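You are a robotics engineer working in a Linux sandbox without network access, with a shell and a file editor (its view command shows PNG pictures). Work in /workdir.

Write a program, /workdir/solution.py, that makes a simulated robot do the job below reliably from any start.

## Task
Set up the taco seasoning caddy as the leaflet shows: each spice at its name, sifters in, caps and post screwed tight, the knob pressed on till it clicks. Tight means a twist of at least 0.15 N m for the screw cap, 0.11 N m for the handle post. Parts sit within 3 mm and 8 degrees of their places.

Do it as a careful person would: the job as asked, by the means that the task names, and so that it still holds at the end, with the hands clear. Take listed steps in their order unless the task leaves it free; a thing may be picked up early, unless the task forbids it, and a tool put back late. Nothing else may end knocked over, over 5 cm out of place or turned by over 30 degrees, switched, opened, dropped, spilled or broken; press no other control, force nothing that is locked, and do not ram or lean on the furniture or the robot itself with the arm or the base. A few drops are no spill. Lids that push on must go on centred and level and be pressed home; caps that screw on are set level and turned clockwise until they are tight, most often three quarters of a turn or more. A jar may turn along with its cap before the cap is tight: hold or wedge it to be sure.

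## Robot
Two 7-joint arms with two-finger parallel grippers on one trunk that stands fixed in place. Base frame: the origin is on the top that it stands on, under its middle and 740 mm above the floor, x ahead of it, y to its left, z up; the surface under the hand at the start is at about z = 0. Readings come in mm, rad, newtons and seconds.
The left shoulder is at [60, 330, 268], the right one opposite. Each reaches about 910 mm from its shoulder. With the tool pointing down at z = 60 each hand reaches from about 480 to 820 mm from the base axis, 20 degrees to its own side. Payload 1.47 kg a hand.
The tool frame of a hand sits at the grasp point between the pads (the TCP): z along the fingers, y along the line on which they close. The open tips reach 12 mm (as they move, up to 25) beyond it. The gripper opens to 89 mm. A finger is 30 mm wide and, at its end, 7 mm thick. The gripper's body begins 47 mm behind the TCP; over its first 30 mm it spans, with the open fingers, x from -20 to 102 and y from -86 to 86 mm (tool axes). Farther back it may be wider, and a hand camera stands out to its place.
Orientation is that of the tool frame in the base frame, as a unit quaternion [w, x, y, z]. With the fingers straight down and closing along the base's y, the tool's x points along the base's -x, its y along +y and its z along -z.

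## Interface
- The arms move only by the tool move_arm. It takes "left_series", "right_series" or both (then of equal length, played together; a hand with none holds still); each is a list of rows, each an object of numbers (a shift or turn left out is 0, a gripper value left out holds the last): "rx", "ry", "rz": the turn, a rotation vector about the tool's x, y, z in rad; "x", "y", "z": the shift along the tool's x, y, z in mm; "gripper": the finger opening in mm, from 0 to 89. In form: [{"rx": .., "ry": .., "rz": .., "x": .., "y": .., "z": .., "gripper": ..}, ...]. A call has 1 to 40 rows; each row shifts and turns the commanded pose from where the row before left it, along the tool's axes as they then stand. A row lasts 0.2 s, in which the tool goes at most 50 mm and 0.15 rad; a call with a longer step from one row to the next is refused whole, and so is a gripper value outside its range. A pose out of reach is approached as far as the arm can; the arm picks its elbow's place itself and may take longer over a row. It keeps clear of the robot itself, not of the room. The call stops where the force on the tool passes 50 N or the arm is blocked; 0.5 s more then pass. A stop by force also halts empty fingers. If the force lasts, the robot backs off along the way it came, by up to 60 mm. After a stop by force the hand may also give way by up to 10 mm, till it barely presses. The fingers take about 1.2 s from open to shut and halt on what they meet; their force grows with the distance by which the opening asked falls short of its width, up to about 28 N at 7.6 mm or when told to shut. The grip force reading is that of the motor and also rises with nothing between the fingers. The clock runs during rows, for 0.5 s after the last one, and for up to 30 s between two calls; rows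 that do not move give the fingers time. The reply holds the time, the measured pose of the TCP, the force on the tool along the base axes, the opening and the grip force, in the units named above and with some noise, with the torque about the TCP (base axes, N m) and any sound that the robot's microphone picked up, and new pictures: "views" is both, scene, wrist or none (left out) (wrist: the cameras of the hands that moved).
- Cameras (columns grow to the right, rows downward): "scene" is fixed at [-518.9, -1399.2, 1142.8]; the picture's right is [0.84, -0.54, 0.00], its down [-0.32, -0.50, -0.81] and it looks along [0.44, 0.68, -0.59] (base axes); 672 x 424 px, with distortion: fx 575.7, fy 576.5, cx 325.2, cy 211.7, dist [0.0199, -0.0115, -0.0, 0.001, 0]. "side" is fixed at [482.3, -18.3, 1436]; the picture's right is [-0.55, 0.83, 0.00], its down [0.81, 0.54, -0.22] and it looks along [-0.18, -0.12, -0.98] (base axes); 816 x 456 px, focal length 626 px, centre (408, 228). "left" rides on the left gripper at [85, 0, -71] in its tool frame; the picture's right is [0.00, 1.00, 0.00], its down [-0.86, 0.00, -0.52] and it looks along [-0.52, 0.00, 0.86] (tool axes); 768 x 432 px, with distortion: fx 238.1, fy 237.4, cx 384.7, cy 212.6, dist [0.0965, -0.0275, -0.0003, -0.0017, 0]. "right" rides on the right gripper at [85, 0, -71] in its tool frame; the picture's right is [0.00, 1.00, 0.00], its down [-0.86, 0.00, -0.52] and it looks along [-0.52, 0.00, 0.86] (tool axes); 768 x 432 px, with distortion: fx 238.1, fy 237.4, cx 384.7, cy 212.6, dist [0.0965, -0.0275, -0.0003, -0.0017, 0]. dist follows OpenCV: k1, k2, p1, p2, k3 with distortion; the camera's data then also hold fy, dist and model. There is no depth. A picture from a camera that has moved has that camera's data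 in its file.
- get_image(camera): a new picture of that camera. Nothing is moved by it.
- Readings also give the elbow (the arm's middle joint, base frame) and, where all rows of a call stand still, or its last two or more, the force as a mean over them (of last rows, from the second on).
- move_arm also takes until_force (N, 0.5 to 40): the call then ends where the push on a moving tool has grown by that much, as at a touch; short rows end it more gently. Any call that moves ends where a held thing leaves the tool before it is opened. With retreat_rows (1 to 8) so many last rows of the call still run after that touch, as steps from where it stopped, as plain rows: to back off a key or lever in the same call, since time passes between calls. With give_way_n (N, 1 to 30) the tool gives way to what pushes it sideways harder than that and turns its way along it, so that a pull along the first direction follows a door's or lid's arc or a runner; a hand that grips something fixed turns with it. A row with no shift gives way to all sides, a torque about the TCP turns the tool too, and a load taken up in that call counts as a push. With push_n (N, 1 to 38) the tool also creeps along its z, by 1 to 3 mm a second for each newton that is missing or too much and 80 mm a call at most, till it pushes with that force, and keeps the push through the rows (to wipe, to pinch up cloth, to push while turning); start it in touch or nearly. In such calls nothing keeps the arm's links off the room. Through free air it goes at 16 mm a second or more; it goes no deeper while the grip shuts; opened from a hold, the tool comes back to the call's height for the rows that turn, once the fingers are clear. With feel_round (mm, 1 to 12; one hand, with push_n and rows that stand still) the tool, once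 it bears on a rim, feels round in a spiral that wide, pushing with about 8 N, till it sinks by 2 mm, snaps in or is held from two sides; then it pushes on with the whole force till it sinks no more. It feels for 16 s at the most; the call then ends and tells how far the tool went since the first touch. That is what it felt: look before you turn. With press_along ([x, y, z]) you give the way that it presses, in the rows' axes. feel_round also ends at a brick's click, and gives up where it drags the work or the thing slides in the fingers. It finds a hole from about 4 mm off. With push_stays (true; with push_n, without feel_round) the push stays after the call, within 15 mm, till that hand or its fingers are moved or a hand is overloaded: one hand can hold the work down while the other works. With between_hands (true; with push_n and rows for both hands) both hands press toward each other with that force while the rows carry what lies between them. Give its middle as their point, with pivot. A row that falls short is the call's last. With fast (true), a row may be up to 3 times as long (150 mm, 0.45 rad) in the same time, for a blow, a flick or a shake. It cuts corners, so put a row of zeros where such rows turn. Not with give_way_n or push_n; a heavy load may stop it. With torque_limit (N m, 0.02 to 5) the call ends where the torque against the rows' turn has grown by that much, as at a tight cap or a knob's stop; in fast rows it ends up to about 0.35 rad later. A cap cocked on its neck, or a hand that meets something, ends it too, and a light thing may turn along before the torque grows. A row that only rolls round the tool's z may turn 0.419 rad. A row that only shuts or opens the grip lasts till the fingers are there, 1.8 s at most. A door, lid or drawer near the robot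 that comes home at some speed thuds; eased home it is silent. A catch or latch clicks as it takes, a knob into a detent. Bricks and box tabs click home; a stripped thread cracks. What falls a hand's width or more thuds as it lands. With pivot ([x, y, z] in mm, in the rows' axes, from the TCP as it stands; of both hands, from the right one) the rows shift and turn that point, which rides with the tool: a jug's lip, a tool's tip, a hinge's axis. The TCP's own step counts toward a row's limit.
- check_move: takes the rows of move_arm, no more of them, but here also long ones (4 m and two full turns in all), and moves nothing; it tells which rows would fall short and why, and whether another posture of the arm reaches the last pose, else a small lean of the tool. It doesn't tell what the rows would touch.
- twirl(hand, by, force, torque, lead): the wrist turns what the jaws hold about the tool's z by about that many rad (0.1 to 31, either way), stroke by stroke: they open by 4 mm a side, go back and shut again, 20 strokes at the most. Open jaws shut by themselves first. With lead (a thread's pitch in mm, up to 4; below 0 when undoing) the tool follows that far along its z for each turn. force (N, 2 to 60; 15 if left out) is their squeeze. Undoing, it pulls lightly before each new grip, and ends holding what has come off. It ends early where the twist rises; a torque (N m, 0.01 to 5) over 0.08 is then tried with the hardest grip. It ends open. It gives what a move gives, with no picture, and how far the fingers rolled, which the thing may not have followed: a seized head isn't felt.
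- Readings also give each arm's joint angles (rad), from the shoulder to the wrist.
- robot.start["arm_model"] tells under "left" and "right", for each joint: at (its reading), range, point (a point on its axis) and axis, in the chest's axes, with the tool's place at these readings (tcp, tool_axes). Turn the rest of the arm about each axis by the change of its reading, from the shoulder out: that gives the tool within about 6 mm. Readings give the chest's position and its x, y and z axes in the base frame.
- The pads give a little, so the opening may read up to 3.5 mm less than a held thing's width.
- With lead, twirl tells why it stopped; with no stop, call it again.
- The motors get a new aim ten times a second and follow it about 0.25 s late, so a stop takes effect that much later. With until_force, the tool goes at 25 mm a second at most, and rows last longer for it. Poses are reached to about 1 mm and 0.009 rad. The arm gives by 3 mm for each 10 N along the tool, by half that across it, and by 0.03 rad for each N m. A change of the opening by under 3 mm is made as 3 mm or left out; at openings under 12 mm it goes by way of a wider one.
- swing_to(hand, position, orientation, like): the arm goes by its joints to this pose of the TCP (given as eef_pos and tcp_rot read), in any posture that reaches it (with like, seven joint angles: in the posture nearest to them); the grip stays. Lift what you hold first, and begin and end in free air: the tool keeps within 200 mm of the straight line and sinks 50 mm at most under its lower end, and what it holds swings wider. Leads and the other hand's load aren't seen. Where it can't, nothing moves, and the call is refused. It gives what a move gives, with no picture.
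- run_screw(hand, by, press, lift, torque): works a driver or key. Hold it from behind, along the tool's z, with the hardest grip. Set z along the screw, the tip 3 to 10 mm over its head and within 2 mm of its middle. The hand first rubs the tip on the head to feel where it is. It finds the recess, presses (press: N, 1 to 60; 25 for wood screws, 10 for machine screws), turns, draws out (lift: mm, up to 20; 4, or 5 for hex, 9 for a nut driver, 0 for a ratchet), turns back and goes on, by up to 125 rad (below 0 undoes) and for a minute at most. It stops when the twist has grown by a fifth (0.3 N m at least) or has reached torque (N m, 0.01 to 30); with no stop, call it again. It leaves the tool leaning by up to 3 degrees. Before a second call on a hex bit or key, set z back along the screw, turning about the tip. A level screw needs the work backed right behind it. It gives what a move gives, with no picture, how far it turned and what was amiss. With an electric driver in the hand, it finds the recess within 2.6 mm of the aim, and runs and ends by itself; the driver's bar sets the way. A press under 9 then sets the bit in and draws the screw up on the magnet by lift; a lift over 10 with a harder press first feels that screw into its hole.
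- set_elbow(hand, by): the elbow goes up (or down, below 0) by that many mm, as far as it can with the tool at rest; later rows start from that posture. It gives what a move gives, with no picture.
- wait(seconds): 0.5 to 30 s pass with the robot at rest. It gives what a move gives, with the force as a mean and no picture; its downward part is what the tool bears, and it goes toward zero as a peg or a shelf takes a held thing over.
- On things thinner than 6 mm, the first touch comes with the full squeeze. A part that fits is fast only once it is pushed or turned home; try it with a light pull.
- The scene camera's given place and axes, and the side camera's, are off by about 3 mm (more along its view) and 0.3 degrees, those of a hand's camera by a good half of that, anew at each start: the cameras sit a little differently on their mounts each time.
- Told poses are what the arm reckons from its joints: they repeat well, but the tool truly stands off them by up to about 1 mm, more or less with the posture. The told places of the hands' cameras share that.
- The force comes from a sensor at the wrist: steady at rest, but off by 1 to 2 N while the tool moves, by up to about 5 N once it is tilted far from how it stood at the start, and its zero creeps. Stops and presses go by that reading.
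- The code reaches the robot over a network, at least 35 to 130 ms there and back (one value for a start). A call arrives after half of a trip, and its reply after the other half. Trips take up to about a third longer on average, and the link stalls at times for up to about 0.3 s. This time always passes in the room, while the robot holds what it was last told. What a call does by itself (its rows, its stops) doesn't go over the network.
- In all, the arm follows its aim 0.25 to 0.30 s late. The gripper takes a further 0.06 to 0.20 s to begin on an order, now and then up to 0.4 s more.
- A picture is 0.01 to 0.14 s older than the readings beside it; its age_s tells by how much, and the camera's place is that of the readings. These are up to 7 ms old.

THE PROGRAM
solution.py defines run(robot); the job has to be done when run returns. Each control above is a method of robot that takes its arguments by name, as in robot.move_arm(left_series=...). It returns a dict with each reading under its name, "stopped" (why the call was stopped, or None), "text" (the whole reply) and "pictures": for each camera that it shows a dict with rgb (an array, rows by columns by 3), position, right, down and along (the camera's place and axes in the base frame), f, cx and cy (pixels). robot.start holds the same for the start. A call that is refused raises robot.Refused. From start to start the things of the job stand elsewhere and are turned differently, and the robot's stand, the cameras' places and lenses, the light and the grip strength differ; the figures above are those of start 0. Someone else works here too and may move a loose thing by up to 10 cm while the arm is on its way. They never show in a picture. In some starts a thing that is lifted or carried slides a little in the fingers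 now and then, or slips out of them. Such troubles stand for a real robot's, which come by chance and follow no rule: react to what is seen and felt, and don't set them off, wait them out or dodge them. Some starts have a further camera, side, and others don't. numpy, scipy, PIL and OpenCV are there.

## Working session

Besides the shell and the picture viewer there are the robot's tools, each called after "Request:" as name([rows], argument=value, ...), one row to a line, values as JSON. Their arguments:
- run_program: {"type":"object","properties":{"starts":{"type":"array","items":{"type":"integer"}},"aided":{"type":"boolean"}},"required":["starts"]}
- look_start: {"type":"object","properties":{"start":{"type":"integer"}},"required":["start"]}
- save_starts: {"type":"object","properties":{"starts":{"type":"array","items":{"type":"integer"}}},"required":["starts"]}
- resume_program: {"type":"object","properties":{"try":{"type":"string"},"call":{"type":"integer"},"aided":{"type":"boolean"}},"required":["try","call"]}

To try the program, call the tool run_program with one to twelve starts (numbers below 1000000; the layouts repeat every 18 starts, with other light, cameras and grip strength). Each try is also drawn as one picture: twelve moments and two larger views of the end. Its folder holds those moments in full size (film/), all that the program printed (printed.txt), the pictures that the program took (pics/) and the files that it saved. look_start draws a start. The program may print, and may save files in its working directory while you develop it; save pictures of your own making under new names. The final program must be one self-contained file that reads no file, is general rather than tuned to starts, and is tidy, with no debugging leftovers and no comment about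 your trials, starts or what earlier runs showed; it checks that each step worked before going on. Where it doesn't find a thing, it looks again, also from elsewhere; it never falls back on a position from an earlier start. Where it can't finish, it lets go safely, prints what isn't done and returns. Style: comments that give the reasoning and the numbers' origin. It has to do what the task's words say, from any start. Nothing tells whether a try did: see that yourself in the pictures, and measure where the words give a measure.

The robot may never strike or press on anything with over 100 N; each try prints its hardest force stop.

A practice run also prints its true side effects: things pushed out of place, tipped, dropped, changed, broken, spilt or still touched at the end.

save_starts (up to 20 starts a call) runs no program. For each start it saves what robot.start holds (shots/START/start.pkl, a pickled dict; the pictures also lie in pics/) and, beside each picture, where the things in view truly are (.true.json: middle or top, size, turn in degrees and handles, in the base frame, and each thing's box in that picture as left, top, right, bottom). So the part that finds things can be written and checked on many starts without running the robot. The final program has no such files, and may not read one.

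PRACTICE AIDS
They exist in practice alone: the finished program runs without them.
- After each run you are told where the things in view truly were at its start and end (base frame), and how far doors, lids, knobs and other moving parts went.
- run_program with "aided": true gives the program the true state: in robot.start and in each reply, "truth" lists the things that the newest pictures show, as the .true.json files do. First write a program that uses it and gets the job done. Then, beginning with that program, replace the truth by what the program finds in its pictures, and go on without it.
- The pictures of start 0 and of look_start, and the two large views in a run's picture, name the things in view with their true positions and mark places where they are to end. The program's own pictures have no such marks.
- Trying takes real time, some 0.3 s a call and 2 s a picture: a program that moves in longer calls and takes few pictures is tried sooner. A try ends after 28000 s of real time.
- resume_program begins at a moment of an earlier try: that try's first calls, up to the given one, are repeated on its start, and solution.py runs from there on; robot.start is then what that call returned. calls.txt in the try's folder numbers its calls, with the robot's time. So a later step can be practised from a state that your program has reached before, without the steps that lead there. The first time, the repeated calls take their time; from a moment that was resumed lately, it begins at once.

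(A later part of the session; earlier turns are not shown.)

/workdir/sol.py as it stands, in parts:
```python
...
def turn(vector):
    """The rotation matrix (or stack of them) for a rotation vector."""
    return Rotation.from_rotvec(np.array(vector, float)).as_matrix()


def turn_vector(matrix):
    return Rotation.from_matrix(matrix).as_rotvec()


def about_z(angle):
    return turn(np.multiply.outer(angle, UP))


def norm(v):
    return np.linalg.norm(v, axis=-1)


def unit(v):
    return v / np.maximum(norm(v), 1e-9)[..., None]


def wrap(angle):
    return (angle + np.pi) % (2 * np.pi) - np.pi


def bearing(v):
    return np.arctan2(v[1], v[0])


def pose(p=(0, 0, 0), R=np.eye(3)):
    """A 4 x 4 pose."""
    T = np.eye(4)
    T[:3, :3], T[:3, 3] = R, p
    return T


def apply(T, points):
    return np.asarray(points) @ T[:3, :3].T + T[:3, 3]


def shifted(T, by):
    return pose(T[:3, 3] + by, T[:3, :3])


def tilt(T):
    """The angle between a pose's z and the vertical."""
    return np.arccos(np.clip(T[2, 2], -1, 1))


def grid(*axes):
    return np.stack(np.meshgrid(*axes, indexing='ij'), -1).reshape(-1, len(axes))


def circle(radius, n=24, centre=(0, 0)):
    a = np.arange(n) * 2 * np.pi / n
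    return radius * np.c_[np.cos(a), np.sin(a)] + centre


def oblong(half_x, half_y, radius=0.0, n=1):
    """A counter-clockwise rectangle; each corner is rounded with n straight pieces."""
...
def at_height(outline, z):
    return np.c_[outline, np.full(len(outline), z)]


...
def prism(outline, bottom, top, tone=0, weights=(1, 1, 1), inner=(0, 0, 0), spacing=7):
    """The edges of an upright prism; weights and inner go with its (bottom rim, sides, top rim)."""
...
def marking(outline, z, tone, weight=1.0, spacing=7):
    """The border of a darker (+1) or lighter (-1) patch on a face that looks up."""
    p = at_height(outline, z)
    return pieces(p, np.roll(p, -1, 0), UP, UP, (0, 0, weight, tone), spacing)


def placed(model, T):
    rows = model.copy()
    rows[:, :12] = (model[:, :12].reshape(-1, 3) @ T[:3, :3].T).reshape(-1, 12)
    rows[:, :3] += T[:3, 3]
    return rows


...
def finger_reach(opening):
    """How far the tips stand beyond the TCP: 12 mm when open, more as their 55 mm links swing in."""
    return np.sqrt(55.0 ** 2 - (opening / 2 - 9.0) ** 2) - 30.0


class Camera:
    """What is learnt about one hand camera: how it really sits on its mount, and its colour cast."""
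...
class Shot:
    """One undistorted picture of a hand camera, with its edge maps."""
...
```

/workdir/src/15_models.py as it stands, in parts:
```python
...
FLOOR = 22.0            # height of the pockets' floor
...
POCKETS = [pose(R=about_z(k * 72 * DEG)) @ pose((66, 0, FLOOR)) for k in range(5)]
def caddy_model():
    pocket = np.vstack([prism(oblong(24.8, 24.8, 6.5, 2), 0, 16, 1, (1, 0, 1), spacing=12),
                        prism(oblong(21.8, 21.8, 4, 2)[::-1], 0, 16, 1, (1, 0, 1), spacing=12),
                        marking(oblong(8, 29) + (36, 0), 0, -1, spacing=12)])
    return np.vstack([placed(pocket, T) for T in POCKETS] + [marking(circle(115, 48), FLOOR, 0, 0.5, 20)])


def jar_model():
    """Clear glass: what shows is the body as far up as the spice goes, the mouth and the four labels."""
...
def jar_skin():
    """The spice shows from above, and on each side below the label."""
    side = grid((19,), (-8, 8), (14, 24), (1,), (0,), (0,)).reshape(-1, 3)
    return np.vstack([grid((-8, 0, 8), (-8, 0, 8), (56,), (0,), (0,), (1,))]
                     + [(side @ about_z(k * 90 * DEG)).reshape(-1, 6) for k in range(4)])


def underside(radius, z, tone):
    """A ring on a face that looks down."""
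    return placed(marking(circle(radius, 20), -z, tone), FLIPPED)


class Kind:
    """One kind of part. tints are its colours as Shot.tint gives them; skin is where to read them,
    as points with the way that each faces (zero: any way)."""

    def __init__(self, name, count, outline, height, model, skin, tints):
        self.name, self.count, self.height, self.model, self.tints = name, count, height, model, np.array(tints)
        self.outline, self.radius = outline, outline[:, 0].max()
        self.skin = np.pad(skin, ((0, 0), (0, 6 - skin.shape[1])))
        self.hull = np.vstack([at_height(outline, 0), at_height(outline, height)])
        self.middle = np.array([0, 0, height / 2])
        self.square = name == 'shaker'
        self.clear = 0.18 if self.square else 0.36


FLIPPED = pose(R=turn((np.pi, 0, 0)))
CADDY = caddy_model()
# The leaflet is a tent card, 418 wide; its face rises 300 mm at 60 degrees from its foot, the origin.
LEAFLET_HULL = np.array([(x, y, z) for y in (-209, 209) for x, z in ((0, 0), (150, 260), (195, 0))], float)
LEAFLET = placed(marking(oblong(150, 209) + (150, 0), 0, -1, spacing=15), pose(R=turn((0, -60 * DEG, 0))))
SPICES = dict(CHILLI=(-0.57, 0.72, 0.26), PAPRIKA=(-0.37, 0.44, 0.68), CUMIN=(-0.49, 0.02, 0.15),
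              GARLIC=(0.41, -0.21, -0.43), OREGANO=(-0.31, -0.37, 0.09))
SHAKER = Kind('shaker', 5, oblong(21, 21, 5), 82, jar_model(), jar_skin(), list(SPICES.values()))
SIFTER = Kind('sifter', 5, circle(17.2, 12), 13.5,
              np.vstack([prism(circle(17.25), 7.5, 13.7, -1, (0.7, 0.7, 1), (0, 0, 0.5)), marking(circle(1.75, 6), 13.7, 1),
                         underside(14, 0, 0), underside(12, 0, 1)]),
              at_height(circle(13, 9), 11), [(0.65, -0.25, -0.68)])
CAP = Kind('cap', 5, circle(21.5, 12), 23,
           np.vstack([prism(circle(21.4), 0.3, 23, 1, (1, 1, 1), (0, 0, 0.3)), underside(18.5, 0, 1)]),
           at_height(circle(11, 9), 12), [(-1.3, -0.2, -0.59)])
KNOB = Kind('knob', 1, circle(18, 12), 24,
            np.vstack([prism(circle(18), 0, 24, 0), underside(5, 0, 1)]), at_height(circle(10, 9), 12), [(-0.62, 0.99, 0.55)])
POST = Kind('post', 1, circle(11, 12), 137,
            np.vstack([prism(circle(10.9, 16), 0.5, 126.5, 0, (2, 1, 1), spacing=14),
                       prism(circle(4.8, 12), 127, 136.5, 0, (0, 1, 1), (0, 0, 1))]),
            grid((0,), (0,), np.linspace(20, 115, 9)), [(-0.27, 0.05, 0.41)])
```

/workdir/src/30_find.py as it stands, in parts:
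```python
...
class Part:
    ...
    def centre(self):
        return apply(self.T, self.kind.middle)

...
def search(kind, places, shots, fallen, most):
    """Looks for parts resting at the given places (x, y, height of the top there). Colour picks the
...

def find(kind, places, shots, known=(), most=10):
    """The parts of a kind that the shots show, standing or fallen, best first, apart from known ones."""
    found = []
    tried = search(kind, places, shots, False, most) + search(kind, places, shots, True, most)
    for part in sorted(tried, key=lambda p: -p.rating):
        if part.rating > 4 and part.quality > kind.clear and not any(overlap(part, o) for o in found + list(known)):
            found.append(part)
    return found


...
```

```bash
cd /workdir && cat > src/40_arm.py <<'E'

# ---------------------------------------------------------------- the arms

class Trouble(Exception):
    """A step did not go as meant; the step above it looks again and tries anew."""


class Dropped(Trouble):
    pass


DOWN = np.diag([1.0, -1.0, -1.0])       # fingers down, the camera on the side of +x


def pointing(p, yaw, lean=0.0):
    """A tool pose with the camera on the side of that bearing; a positive lean lifts the camera."""
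    return pose(p, about_z(yaw) @ DOWN @ turn((0, lean, 0)))


def backed(T, by):
    return T @ pose((0, 0, -by))


class Arm:
    def __init__(self, robot, name, readings):
        self.robot, self.name, self.readings = robot, name, readings
        self.side = 1 if name == 'left' else -1
        self.camera = Camera()
        self.bias = np.eye(4)       # where this arm's reckoning puts the caddy, in the caddy's frame
        self.aim = self.tool        # rows count from the commanded pose, so it is kept track of
        model = robot.start['arm_model'][name]
        chest = pose(robot.start['chest position'], np.array(robot.start['chest axes']).T)
        self.rest, self.limits = np.array(model['at']), np.array(model['range'])
        self.points, self.axes = apply(chest, model['point']), unit(np.array(model['axis']) @ chest[:3, :3].T)
        self.rest_tool = chest @ pose(model['tcp'], np.array(model['tool_axes']).T)
        self.base = self.points[0, :2]

    @property
    def tool(self):
        w, x, y, z = self.readings[self.name + '_tcp_rot']
        return pose(self.readings[self.name + '_eef_pos'], Rotation.from_quat((x, y, z, w)).as_matrix())

    @property
    def opening(self):
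        return self.readings[self.name + '_gripper_width']

    @property
    def joints(self):
        return np.array(self.readings[self.name + '_joint angles'])

    def forward(self, joints):
        """The tool's pose, and each joint's point and axis."""
        T, points, axes = np.eye(4), [], []
        for R, point, axis in zip(turn(self.axes * (joints - self.rest)[:, None]), self.points, self.axes):
            points.append(T[:3, :3] @ point + T[:3, 3])
            axes.append(T[:3, :3] @ axis)
            T = T @ pose(point - R @ point, R)
        return T @ self.rest_tool, np.array(points), np.array(axes)

    def solve(self, T, joints=None, roll=2.3):
        """Joint angles for a pose with the elbow straight up, or None if it is not well within reach.
        In rows the arm shifts its elbow and so its last joint by up to 0.7 rad, and swings about
        when that joint meets its end at 3.05: hence the limit on the roll."""
        fresh = joints is None
        if fresh:
            heading = bearing(apply(T, (0, 0, -200))[:2] - self.base)
            yaw = np.arctan2(T[1, 0] + T[0, 1], T[0, 0] - T[1, 1])
            way = np.sign(self.axes[0, 2])
            joints = (way * heading, -0.1, 0, 2, 0, 1.2, way * wrap(heading - yaw))
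        joints, used = np.array(joints, float), [0, 1, 3, 4, 5, 6]
        for _ in range(25):
            now, points, axes = self.forward(joints)
            error = np.r_[(T[:3, 3] - now[:3, 3]) / 300, turn_vector(T[:3, :3] @ now[:3, :3].T)]
            if np.abs(error).max() < 1e-3:
                break
            J = np.r_[np.cross(axes, now[:3, 3] - points).T / 300, axes.T][:, used]
            step = J.T @ np.linalg.solve(J @ J.T + 1e-4 * np.eye(6), error)
            joints[used] += step * min(1, 0.5 / np.abs(step).max())
        else:
            return None
        if fresh:
            joints[6] = wrap(joints[6])
        inside = (joints > self.limits[:, 0] + 0.06).all() and (joints < self.limits[:, 1] - 0.06).all()
        # Not stretched out (fourth joint), and the wrist not straight (sixth), where it would whip round.
        return joints if inside and joints[3] > 0.7 and joints[5] > 0.2 and abs(joints[6]) < roll else None

    def call(self, control, **arguments):
        try:
            reply = getattr(self.robot, control)(**arguments)
        except self.robot.Refused as refusal:
            raise Trouble(f'{control} was refused: {refusal}') from None
        self.readings.update(reply)
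        if 'left the tool' in (reply['stopped'] or ''):
            self.aim = self.tool
            raise Dropped('the part slipped out of the fingers')
        return reply

    def rows(self, waypoints, step):
        """Straight rows from the commanded pose through the waypoints, within a row's 0.15 rad."""
        rows, now = [], self.aim
        for T in waypoints:
            shift, spin = T[:3, 3] - now[:3, 3], turn_vector(now[:3, :3].T @ T[:3, :3])
            n = int(max(norm(shift) / step, norm(spin) / 0.145)) + 1
            for i in range(n):
                R = now[:3, :3] @ turn(spin * i / n)
                rows.append(dict(zip(('x', 'y', 'z', 'rx', 'ry', 'rz'), (np.r_[R.T @ shift, spin] / n).tolist())))
            now = T
        return rows

    def play(self, rows, **options):
        return self.call('move_arm', **{self.name + '_series': rows}, **options)

    def move(self, *waypoints, step=35, opening=None):
        """Through free air."""
        rows = self.rows(waypoints, step)
        if opening is not None:
            rows[0]['gripper'] = float(opening)
        for i in range(0, len(rows), 40):
            stopped = self.play(rows[i:i + 40])['stopped']
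            if stopped:
                self.aim = self.tool
                raise Trouble(stopped)
        self.arrive(waypoints[-1])

    def arrive(self, goal):
        """Poses are reached to 1 mm and 0.009 rad; a greater miss means that the count was off."""
        miss = np.linalg.inv(goal) @ self.tool
        far, turned = norm(miss[:3, 3]), norm(turn_vector(miss[:3, :3]))
        self.aim = goal if far < 1.8 and turned < 0.014 else self.tool
        if far > 12 or turned > 0.1:
            raise Trouble(f'the {self.name} hand fell {far:.0f} mm short')

    def feel(self, shift, force):
        """Goes straight until it has gone all the way or meets that force; tells whether it touched."""
        start, way = self.aim, unit(shift)
        touched = bool(self.play(self.rows([shifted(start, shift)], 5), until_force=force)['stopped'])
        self.aim = shifted(start, way * ((self.tool - start)[:3, 3] @ way) if touched else shift)
        return touched

    def swing(self, T, joints):
        x, y, z, w = Rotation.from_matrix(T[:3, :3]).as_quat().tolist()
        stopped = self.call('swing_to', hand=self.name, position=T[:3, 3].tolist(), orientation=[w, x, y, z],
                            like=joints.tolist())['stopped']
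        if stopped:
            self.aim = self.tool
            raise Trouble(stopped)
        self.arrive(T)

    def grip(self, opening):
        self.play([{'gripper': float(opening)}])

    def look(self):
        picture = self.robot.get_image(camera=self.name)['pictures'][self.name]
        return Shot(picture, self.camera, self.tool, self.opening)

E
cat > src/50_room.py <<'E'

# ---------------------------------------------------------------- what is in the way

class Solid:
    """A box whose upright edges are rounded; with radius = half width it is a cylinder."""

    def __init__(self, T, half_x, half_y, bottom, top, radius=0.0):
        self.inverse = np.linalg.inv(T @ pose((0, 0, (bottom + top) / 2)))
        self.half, self.radius = np.array([half_x, half_y, (top - bottom) / 2]), radius

    def distance(self, points):
        q = np.abs(apply(self.inverse, points)) - self.half
        x, y, z = q[..., 0] + self.radius, q[..., 1] + self.radius, q[..., 2]
        side = np.hypot(np.maximum(x, 0), np.maximum(y, 0)) + np.minimum(np.maximum(x, y), 0) - self.radius
        return np.hypot(np.maximum(side, 0), np.maximum(z, 0)) + np.minimum(np.maximum(side, z), 0)


def cylinder(T, radius, bottom, top):
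    return Solid(T, radius, radius, bottom, top, radius)


def solids_of(part):
    if part.kind is SHAKER:
        return [Solid(part.T, 21, 21, 0, 65, 5), cylinder(part.T, 17.3, 60, 82)]
    if part.kind is SIFTER:
        return [cylinder(part.T, 14, 0, 8), cylinder(part.T, 17.2, 7.5, 13.5)]
    return [cylinder(part.T, part.kind.radius, 0, part.kind.height)]


def finger_balls(opening):
    """The fingers as rows of (x, y, z, radius) in the tool frame: 30 wide, 7 thick at the tip, then 12."""
    half, tip, across = opening / 2, finger_reach(opening), np.linspace(-15, 15, 5)
    finger = np.vstack([grid(across, (half, half + 7), (tip,), (0,)),
                        grid(across, (half, half + 12), tip - np.array([8, 20, 34]), (0,))])
    return np.vstack([finger, finger * (1, -1, 1, 1)])


def body_balls(opening):
    """The rest of the hand, with about 5 mm to spare all round."""
    half, tip = opening / 2, finger_reach(opening)
    links = np.array([(0, half + 18, tip - 50, 16), (0, half + 27, tip - 68, 18), (0, 46 + half / 2, -66, 22)])
    return np.vstack([links, links * (1, -1, 1, 1),
                      grid((-12, 12), (-36, -12, 12, 36), (-72, -100), (29,)),      # housing
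                      grid((55, 86), (-8, 8), (-74,), (27,)),                       # camera on its bracket
                      grid((-56,), (-12, 12), (-118, -148), (27,)),                 # box on the wrist
                      grid((0,), (0,), (-140, -190, -240, -280), (55,))])           # wrist


def hand_balls(opening):
    return np.vstack([finger_balls(opening), body_balls(opening)])


def clearance(balls, poses, solids):
    """For each tool pose, the least distance between the balls and the solids (at most 60)."""
    poses = np.reshape(poses, (-1, 4, 4))
    points = balls[:, :3] @ poses[:, :3, :3].transpose(0, 2, 1) + poses[:, None, :3, 3]
    least = np.full(len(poses), 60.0)
    span = (norm(balls[:, :3]) + balls[:, 3]).max()
    for solid in solids:
        near = solid.distance(poses[:, :3, 3]) < span + least
        if near.any():
            least[near] = np.minimum(least[near], (solid.distance(points[near]) - balls[:, 3]).min(1))
    return least


class Room:
    """Where everything stands, as far as it has been seen."""

    def __init__(self, arms):
        # Each arm's foot and first link, and the trunk's pole with its bracket.
        self.fixed = [cylinder(pose((*arm.base, 0)), r, 0, top) for arm in arms for r, top in ((64, 14), (52, 330))]
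        self.fixed.append(Solid(np.eye(4), 75, 60, 0, 900, 45))
        self.caddy, self.leaflet = None, None
        self.mats, self.parts = [], []
        self.mounted = {}       # part: its pose in the caddy's frame

    def add_leaflet(self, T):
        """The card stands against the wall, under a shelf that comes as far forward as its foot."""
        self.leaflet = T
        face = T @ pose(R=turn((0, -60 * DEG, 0))) @ pose((150, 0, 0))
        self.fixed += [Solid(face, 150, 211, -150, 2), Solid(T @ pose((395, 0, 0)), 200, 2000, -100, 1500),
                       Solid(T @ pose((200, 0, 0)), 215, 2000, 585, 1500)]

    def move_caddy(self, T):
        self.caddy = T
        for part, local in self.mounted.items():
            part.T = T @ local

    def ground(self):
        """What parts may rest on, and fingertips may come within a millimetre of."""
        solids = [Solid(np.eye(4), 3000, 3000, -500, 0)] + self.mats
        if self.caddy is not None:
            solids.append(cylinder(self.caddy, 115, -50, FLOOR))
        return solids

    def things(self, but=()):
        solids = self.fixed + [s for part in self.parts if part not in but for s in solids_of(part)]
        if self.caddy is not None:
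            solids += [Solid(self.caddy @ T, 24.8, 24.8, -5, 16, 6) for T in POCKETS] + [cylinder(self.caddy, 4, 0, 36)]
        return solids

    def height(self, xy):
        """The height of the ground at these places."""
        points = at_height(np.reshape(xy, (-1, 2)), 1.0)
        return np.max([(s.distance(points) < 0) * (s.half[2] - s.inverse[2, 3]) for s in self.ground()[1:]]
                      + [np.zeros(len(points))], 0)

    def places(self, centre, half_x, half_y, step=5):
        """A grid of places on the ground, less those inside the robot, the leaflet or the wall."""
        xy = grid(np.arange(-half_x, half_x, step), np.arange(-half_y, half_y, step)) + centre[:2]
        places = np.c_[xy, self.height(xy)]
        return places[np.min([s.distance(places + 5 * UP) for s in self.fixed], 0) > 3]

    def blinds(self, but=()):
        """The corners of what may hide a part from a camera."""
        hulls = [part.hull for part in self.parts if part not in but]
        return hulls + ([] if self.leaflet is None else [apply(self.leaflet, LEAFLET_HULL)])

E
cat > src/60_plan.py <<'E'

# ---------------------------------------------------------------- planning grasps and ways

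APPROACH = 55           # the last stretch to a grasp runs straight along the fingers


def holds(kind):
    """All ways to hold a part, as (cost, lean against its axis, tool pose in the part's frame).
    The fingers always close across the axis, through a point at the kind's pinch height. That point
    may also lie near a corner of the pads, which lets a leaning hand pinch things close to the table."""
    spots = [(0, kind.depth, 0), (1.5, kind.depth / 2, 0)]
    spots += [(cost, depth, way * shift) for way in (-1, 1) for cost, depth, shift in
              ((2, kind.depth, 8), (3, kind.depth / 2, 9), (5, 1.5, 12.5))]
    ways = []
    for spin, lean in grid(np.arange(0, 360, 90 if kind.square else 15), np.arange(-180, 180, 5)) * DEG:
        R = pointing((0, 0, 0), spin, lean)[:3, :3]
        for cost, depth, shift in spots:
            ways.append((cost, lean, pose(kind.pinch * UP - R @ (shift, 0, finger_reach(kind.width) - depth), R)))
    return [np.array(column) for column in zip(*ways)]


def held_balls(part, grasp):
    """The held part's rims and middle, in the tool frame; grasp is the part's pose in that frame."""
    kind = part.kind
    rings = np.vstack([at_height(kind.outline, z) for z in np.linspace(0, kind.height, 2 + int(kind.height / 35))])
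    return np.c_[apply(grasp, rings), np.zeros(len(rings))]


def lean_of(grasp):
    """The tool's lean against the axis of the part that it holds."""
    return np.arctan2(grasp[0, 2], -grasp[2, 2])


class Planner:
    def __init__(self, room):
        self.room = room
        self.holds = {kind: holds(kind) for kind in KINDS}

    def fits(self, part, T, play, beside=()):
        """The room that the hand has for coming in to T round the part and shutting, or None.
        It may come close to the ground and to the parts beside; the rest counts as room."""
        width, room = part.kind.width, self.room
        way = [backed(T, d) for d in (0, 12, 30, APPROACH)] + [shifted(T, 25 * UP)]
        close = room.ground() + [s for other in beside for s in solids_of(other)]
        if clearance(hand_balls(width), T, close)[0] < 0.8:
            return None
        least = clearance(hand_balls(width + play), way, room.things([part, *beside])).min()
        if least < 1.5 or clearance(hand_balls(width + play), way, close).min() < 0.8:
            return None
        return least

    def settings(self, arm, part, grasp, seats, beside):
        """The tool poses, best first, that put the held part into one of the seats."""
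        rated = []
        for seat in seats:
            T = seat @ np.linalg.inv(grasp)
            least = self.fits(part, T, 8, beside)
            joints = None if least is None else arm.solve(T)
            if joints is not None and arm.solve(backed(T, APPROACH), joints) is not None:
                change = norm(turn_vector(T[:3, :3] @ arm.tool[:3, :3].T))
                rated.append((max(0, 10 - least) + 0.5 * change + 3 * max(0, abs(joints[6]) - 1.6), T))
        return [T for _, T in sorted(rated, key=lambda r: r[0])]

    def grasp(self, arm, part, seats, beside, near=None, steps=3):
        """The best grasp as (tool pose, play of the open fingers, put-down), or None. The put-down is
        None if the part can go straight to a seat; else it is where to put it for a new grasp."""
        kind = part.kind
        T_part = part.T
        if not kind.square:
            # A round part has no front: take the one that makes its y level.
            T_part = T_part @ pose(R=about_z(bearing(T_part[2, :2]) if tilt(T_part) > 0.1 else -bearing(T_part[:, 0])))
        costs, leans, local = self.holds[kind]
        tools = T_part @ local
        slant = np.arccos(np.clip(-tools[:, 2, 2], -1, 1))
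        direct = np.abs(leans) <= kind.lean + 0.01
        # A hand can lean about 60 degrees before its wrist comes down on the table.
        costs = costs + 8 * np.abs(leans) + 2 * slant + 100 * ~direct
        costs[(slant > 66 * DEG) | (~direct & ((steps == 1) | (np.abs(tools[:, 2, 1]) > 0.2)))] = np.inf
        if near is not None:
            costs += 3 * np.arccos(np.clip((np.einsum('nij,ij->n', tools[:, :3, :3], near[:3, :3]) - 1) / 2, -1, 1))
        # The cheap test for the ground comes first, for all at once.
        open_ = np.flatnonzero(np.isfinite(costs))
        costs[open_[clearance(hand_balls(kind.width), tools[open_], [s for s in self.room.ground()]) < 0.8]] = np.inf
        under = [p for p in beside if norm(p.centre[:2] - part.centre[:2]) < 30]
        best, best_cost, reach, dead_ends = None, np.inf, {}, set()
        for i in np.argsort(costs):
            if costs[i] >= best_cost:
                break
            T, key = tools[i], tools[i, :3, :3].tobytes()
            if key not in reach:
                reach[key] = arm.solve(T)
            if reach[key] is None or leans[i] in dead_ends or clearance(body_balls(kind.width), T, solids_of(part))[0] < -3:
                continue
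            rooms = [(self.fits(part, T, play, under), play) for play in (14, 8)]
            rated = [(0.7 * max(0, 10 - least) + 0.5 * (14 - play), play) for least, play in rooms if least is not None]
            if not rated:
                continue
            cost = costs[i] + min(rated)[0] + 3 * max(0, abs(reach[key][6]) - 1.6)
            if cost >= best_cost or arm.solve(backed(T, APPROACH), reach[key]) is None:
                continue
            grasp, rest = np.linalg.inv(local[i]), None
            if direct[i]:
                if not self.settings(arm, part, grasp, seats[::len(seats) // 4], beside):
                    continue
            else:
                rest = self.put_down(arm, part, grasp, seats, beside, steps - 1)
                if rest is None:
                    dead_ends.add(leans[i])
                    continue
            best, best_cost = (T, min(rated)[1], rest), cost
        return best

    def free_spots(self, arm, part):
        """Level places on or just beside the mats with room all round, the roomiest first."""
        middles = [-mat.inverse[:2, :2].T @ mat.inverse[:2, 3] for mat in self.room.mats]
        places = np.vstack([self.room.places(middle, 200, 100, 25) for middle in middles])
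        ring = circle(part.kind.radius + max(12, part.kind.height / 2))
        level = np.array([np.ptp(self.room.height(p[:2] + ring)) == 0 and p[2] < FLOOR for p in places])
        space = np.min([s.distance(places + 10 * UP) for s in self.room.things([part])], 0)
        # All leans are within reach at about 380 mm from the arm's foot.
        merit = np.minimum(space, 110) - 0.3 * np.abs(norm(places[:, :2] - arm.base) - 380)
        merit[~level | (space < norm(ring[0]) + 5)] = -np.inf
        spots = []
        while len(spots) < 4 and np.isfinite(merit).any():
            spots.append(places[merit.argmax()])
            merit[norm(places - spots[-1]) < 60] = -np.inf
        return spots

    def put_down(self, arm, part, grasp, seats, beside, steps):
        """A pose on the table, as upright as the hand can manage, from which the job can go on."""
        kind, lean = part.kind, lean_of(grasp)
        # Tall parts can only stand or lie, and the post not even stand. Flat ones settle by themselves.
        tilts = {SHAKER: (0, 90), POST: (90,)}.get(kind, (0, 30, 70, 80, 90, 100))
        spots = self.free_spots(arm, part)
        for tip in np.sign(lean or 1) * DEG * np.array(tilts):
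            if not -50 * DEG < lean - tip < 66 * DEG:
                continue
            for spot, yaw in itertools.product(spots, np.arange(0, 360, 30) * DEG):
                R = pointing((0, 0, 0), yaw, lean - tip)[:3, :3] @ grasp[:3, :3]
                rest = pose(spot - R @ kind.middle * (1, 1, 0) - UP * (kind.hull @ R[2]).min(), R)
                if not self.settings(arm, part, grasp, [rest], ()):
                    continue
                if abs(tip) < 45 * DEG or self.grasp_from(rest, arm, part, seats, beside, steps):
                    return rest
        return None

    def grasp_from(self, T, arm, part, seats, beside, steps):
        """Looks a step ahead: could the part be taken further if it lay at T?"""
        now, part.T = part.T, T
        plan = self.grasp(arm, part, seats, beside, steps=steps)
        part.T = now
        return plan is not None

    def route(self, arm, goal, balls, solids):
        """Waypoints from the arm's pose to the goal that keep 10 mm clear of everything, or None.
        The way is as low as it can be, and goes round the caddy rather than over it, so that a part
        that slips does not fall far, nor in among the shakers."""
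        start = arm.tool
        a, b = start[:2, 3], goal[:2, 3]
        M = goal[:3, :3] @ start[:3, :3].T
        short = np.arctan2(M[1, 0] - M[0, 1], M[0, 0] + M[1, 1])
        vias = [(a + b) / 2]
        if norm(b - a) > 120:
            vias += [v for v in np.vstack([circle(165, 10, self.room.caddy[:2, 3]), circle(90, 6, vias[0])])
                     if norm(v - a) + norm(v - b) < 1.6 * norm(b - a)]
        first = arm.solve(start, arm.joints * (1, 1, 0, 1, 1, 1, 1), roll=3.0)
        last = arm.solve(goal, roll=3.0)
        if first is None or last is None:
            return None
        # Of the two ways round, the one that the last joint's range allows.
        way = np.sign(arm.axes[0, 2])
        needed = way * (last[0] - first[0]) - way * (last[6] - first[6])
        yaw = short + 2 * np.pi * round((needed - short) / (2 * np.pi))
        rest = turn_vector(start[:3, :3].T @ about_z(-yaw) @ goal[:3, :3])
        ways = []
        for via in vias:
            legs = np.cumsum([0, norm(via - a) + 1e-3, norm(b - via) + 1e-3])
            t = np.linspace(0, 1, int(max(legs[2] / 20, (abs(yaw) + norm(rest)) / 0.13)) + 2)
            poses = np.tile(np.eye(4), (len(t), 1, 1))
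            poses[:, :3, :3] = about_z(t * yaw) @ start[:3, :3] @ turn(np.outer(t, rest))
            for k in (0, 1):
                poses[:, k, 3] = np.interp(t * legs[2], legs, (a[k], via[k], b[k]))
            poses[:, 2, 3] = min(start[2, 3], goal[2, 3])
            blocked = np.ones(len(t), bool)
            while blocked.any() and poses[:, 2, 3].max() < 280:
                blocked[blocked] = clearance(balls, poses[blocked], solids) < 10
                poses[blocked, 2, 3] += 8
            if blocked.any():
                continue
            # One hump with gentle flanks, widened by a step because the arm cuts corners.
            z = np.r_[start[2, 3], poses[:, 2, 3], goal[2, 3]]
            z = np.maximum(np.maximum(z[:-2], z[2:]), z[1:-1])
            z = (z - 30 * np.abs(np.subtract.outer(np.arange(len(z)), np.arange(len(z))))).max(1)
            poses[:, 2, 3] = z = np.minimum(np.maximum.accumulate(z), np.maximum.accumulate(z[::-1])[::-1])
            over = norm(poses[:, :2, 3] - self.room.caddy[:2, 3]) < 60
            ways.append((legs[2] * np.mean(30 + z - z.min() + 200 * over), poses))
        for _, poses in sorted(ways, key=lambda w: w[0]):
            joints = first
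            for T in poses[1::2]:
                joints = None if joints is None else arm.solve(T, joints, roll=max(2.5, abs(first[6]) + 0.1))
            if joints is not None:
                return [*poses, goal]
        return None

E
python3 - <<'E'
s=open('/workdir/src/15_models.py').read()
a=s.index("class Kind"); 
s=s[:a]+'''class Kind:
    """One kind of part.

    Its looks: model; tints, its colours as Shot.tint gives them; skin, the points at which to read
    them, each with the way it faces (zero: any way); clear, the least edge support of a true find.
    Its grasp: width between the pads; pinch, the height on it that they close on; depth, how far
    the tips go past that; lean, the most the tool may lean against its axis when it is put in.
    Its seat, as heights of its foot over the table: rim, where it stops if it misses; rest, where
    it stops if it goes in; home, where it ends. capture is how far off it still finds its way in."""

    def __init__(self, name, count, outline, height, skin, tints, **more):
        self.name, self.count, self.outline, self.height, self.tints = name, count, outline, height, np.array(tints)
        self.radius, self.square = outline[:, 0].max(), name == 'shaker'
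        self.skin = np.pad(skin, ((0, 0), (0, 6 - skin.shape[1])))
        self.hull = np.vstack([at_height(outline, 0), at_height(outline, height)])
        self.middle = np.array([0, 0, height / 2])
        self.__dict__.update(more)


FLIPPED = pose(R=turn((np.pi, 0, 0)))
CADDY = caddy_model()
# The leaflet is a tent card, 418 wide; its face rises 300 mm at 60 degrees from its foot, the origin.
LEAFLET_HULL = np.array([(x, y, z) for y in (-209, 209) for x, z in ((0, 0), (150, 260), (195, 0))], float)
LEAFLET = placed(marking(oblong(150, 209) + (150, 0), 0, -1, spacing=15), pose(R=turn((0, -60 * DEG, 0))))
MATS = ((130, 115), (135, 115))         # half sizes of the white mat and the blue one
SPICES = dict(CHILLI=(-0.57, 0.72, 0.26), PAPRIKA=(-0.37, 0.44, 0.68), CUMIN=(-0.49, 0.02, 0.15),
              GARLIC=(0.41, -0.21, -0.43), OREGANO=(-0.31, -0.37, 0.09))

SHAKER = Kind('shaker', 5, oblong(21, 21, 5), 82, jar_skin(), list(SPICES.values()), model=jar_model(), clear=0.18,
              width=42, pinch=48, depth=10, lean=40 * DEG, rim=38, rest=22, home=22, capture=1.8)
SIFTER = Kind('sifter', 5, circle(17.2, 12), 13.5, at_height(circle(13, 9), 11), [(0.65, -0.25, -0.68)],
              model=np.vstack([prism(circle(17.25), 7.5, 13.7, -1, (0.7, 0.7, 1), (0, 0, 0.5)),
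                               marking(circle(1.75, 6), 13.7, 1), underside(14, 0, 0), underside(12, 0, 1)]), clear=0.36,
              width=33.5, pinch=10, depth=5, lean=40 * DEG, rim=104, rest=100.5, home=96.5, capture=2.2)
CAP = Kind('cap', 5, circle(21.5, 12), 23, at_height(circle(11, 9), 12), [(-1.3, -0.2, -0.59)],
           model=np.vstack([prism(circle(21.4), 0.3, 23, 1, inner=(0, 0, 0.3)), underside(18.5, 0, 1)]), clear=0.36,
           width=42.5, pinch=13, depth=7, lean=45 * DEG, rim=108, rest=95.7, home=90, capture=2.5)
POST = Kind('post', 1, circle(11, 12), 137, grid((0,), (0,), np.linspace(20, 115, 9)), [(-0.27, 0.05, 0.41)],
            model=np.vstack([prism(circle(10.9, 16), 0.5, 126.5, 0, (2, 1, 1), spacing=14),
                             prism(circle(4.8, 12), 127, 136.5, 0, (0, 1, 1), (0, 0, 1))]), clear=0.3,
            width=22, pinch=100, depth=17, lean=50 * DEG, rim=36.4, rest=26.5, home=22, capture=1.3)
KNOB = Kind('knob', 1, circle(18, 12), 24, at_height(circle(10, 9), 12), [(-0.62, 0.99, 0.55)],
            model=np.vstack([prism(circle(18), 0, 24, 0), underside(5, 0, 1)]), clear=0.36,
            width=36, pinch=13, depth=6, lean=40 * DEG, rim=159, rest=148.6, home=146, capture=2.5)
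KINDS = (SHAKER, SIFTER, CAP, POST, KNOB)

'''
open('/workdir/src/15_models.py','w').write(s)
s=open('/workdir/src/30_find.py').read()
s=s.replace("def find(kind, places, shots, known=(), most=10):","def find(kind, places, shots, known=(), most=10, fallen=True):")
s=s.replace("search(kind, places, shots, False, most) + search(kind, places, shots, True, most)","search(kind, places, shots, False, most) + (search(kind, places, shots, True, most) if fallen else [])")
open('/workdir/src/30_find.py','w').write(s)
E
```

```text
(no output)
```

```bash
cd /workdir; ls; wc -l src/*
```

```text
base.py
build.sh
exp.py
fit0.py
geo.py
kin.py
lg.sh
mont.py
pics
pk.py
runs
shots
sol.py
solution.py
src
start0
summ.py
summ.txt
t0.py
t1.py
t2.py
t3.py
t4.py
t5.py
t6.py
t7.py
tl.py
tmp
   88 src/00_head.py
   36 src/10_edges.py
   84 src/15_models.py
  200 src/20_shot.py
  168 src/30_find.py
  155 src/40_arm.py
  118 src/50_room.py
  204 src/60_plan.py
 1053 total
```

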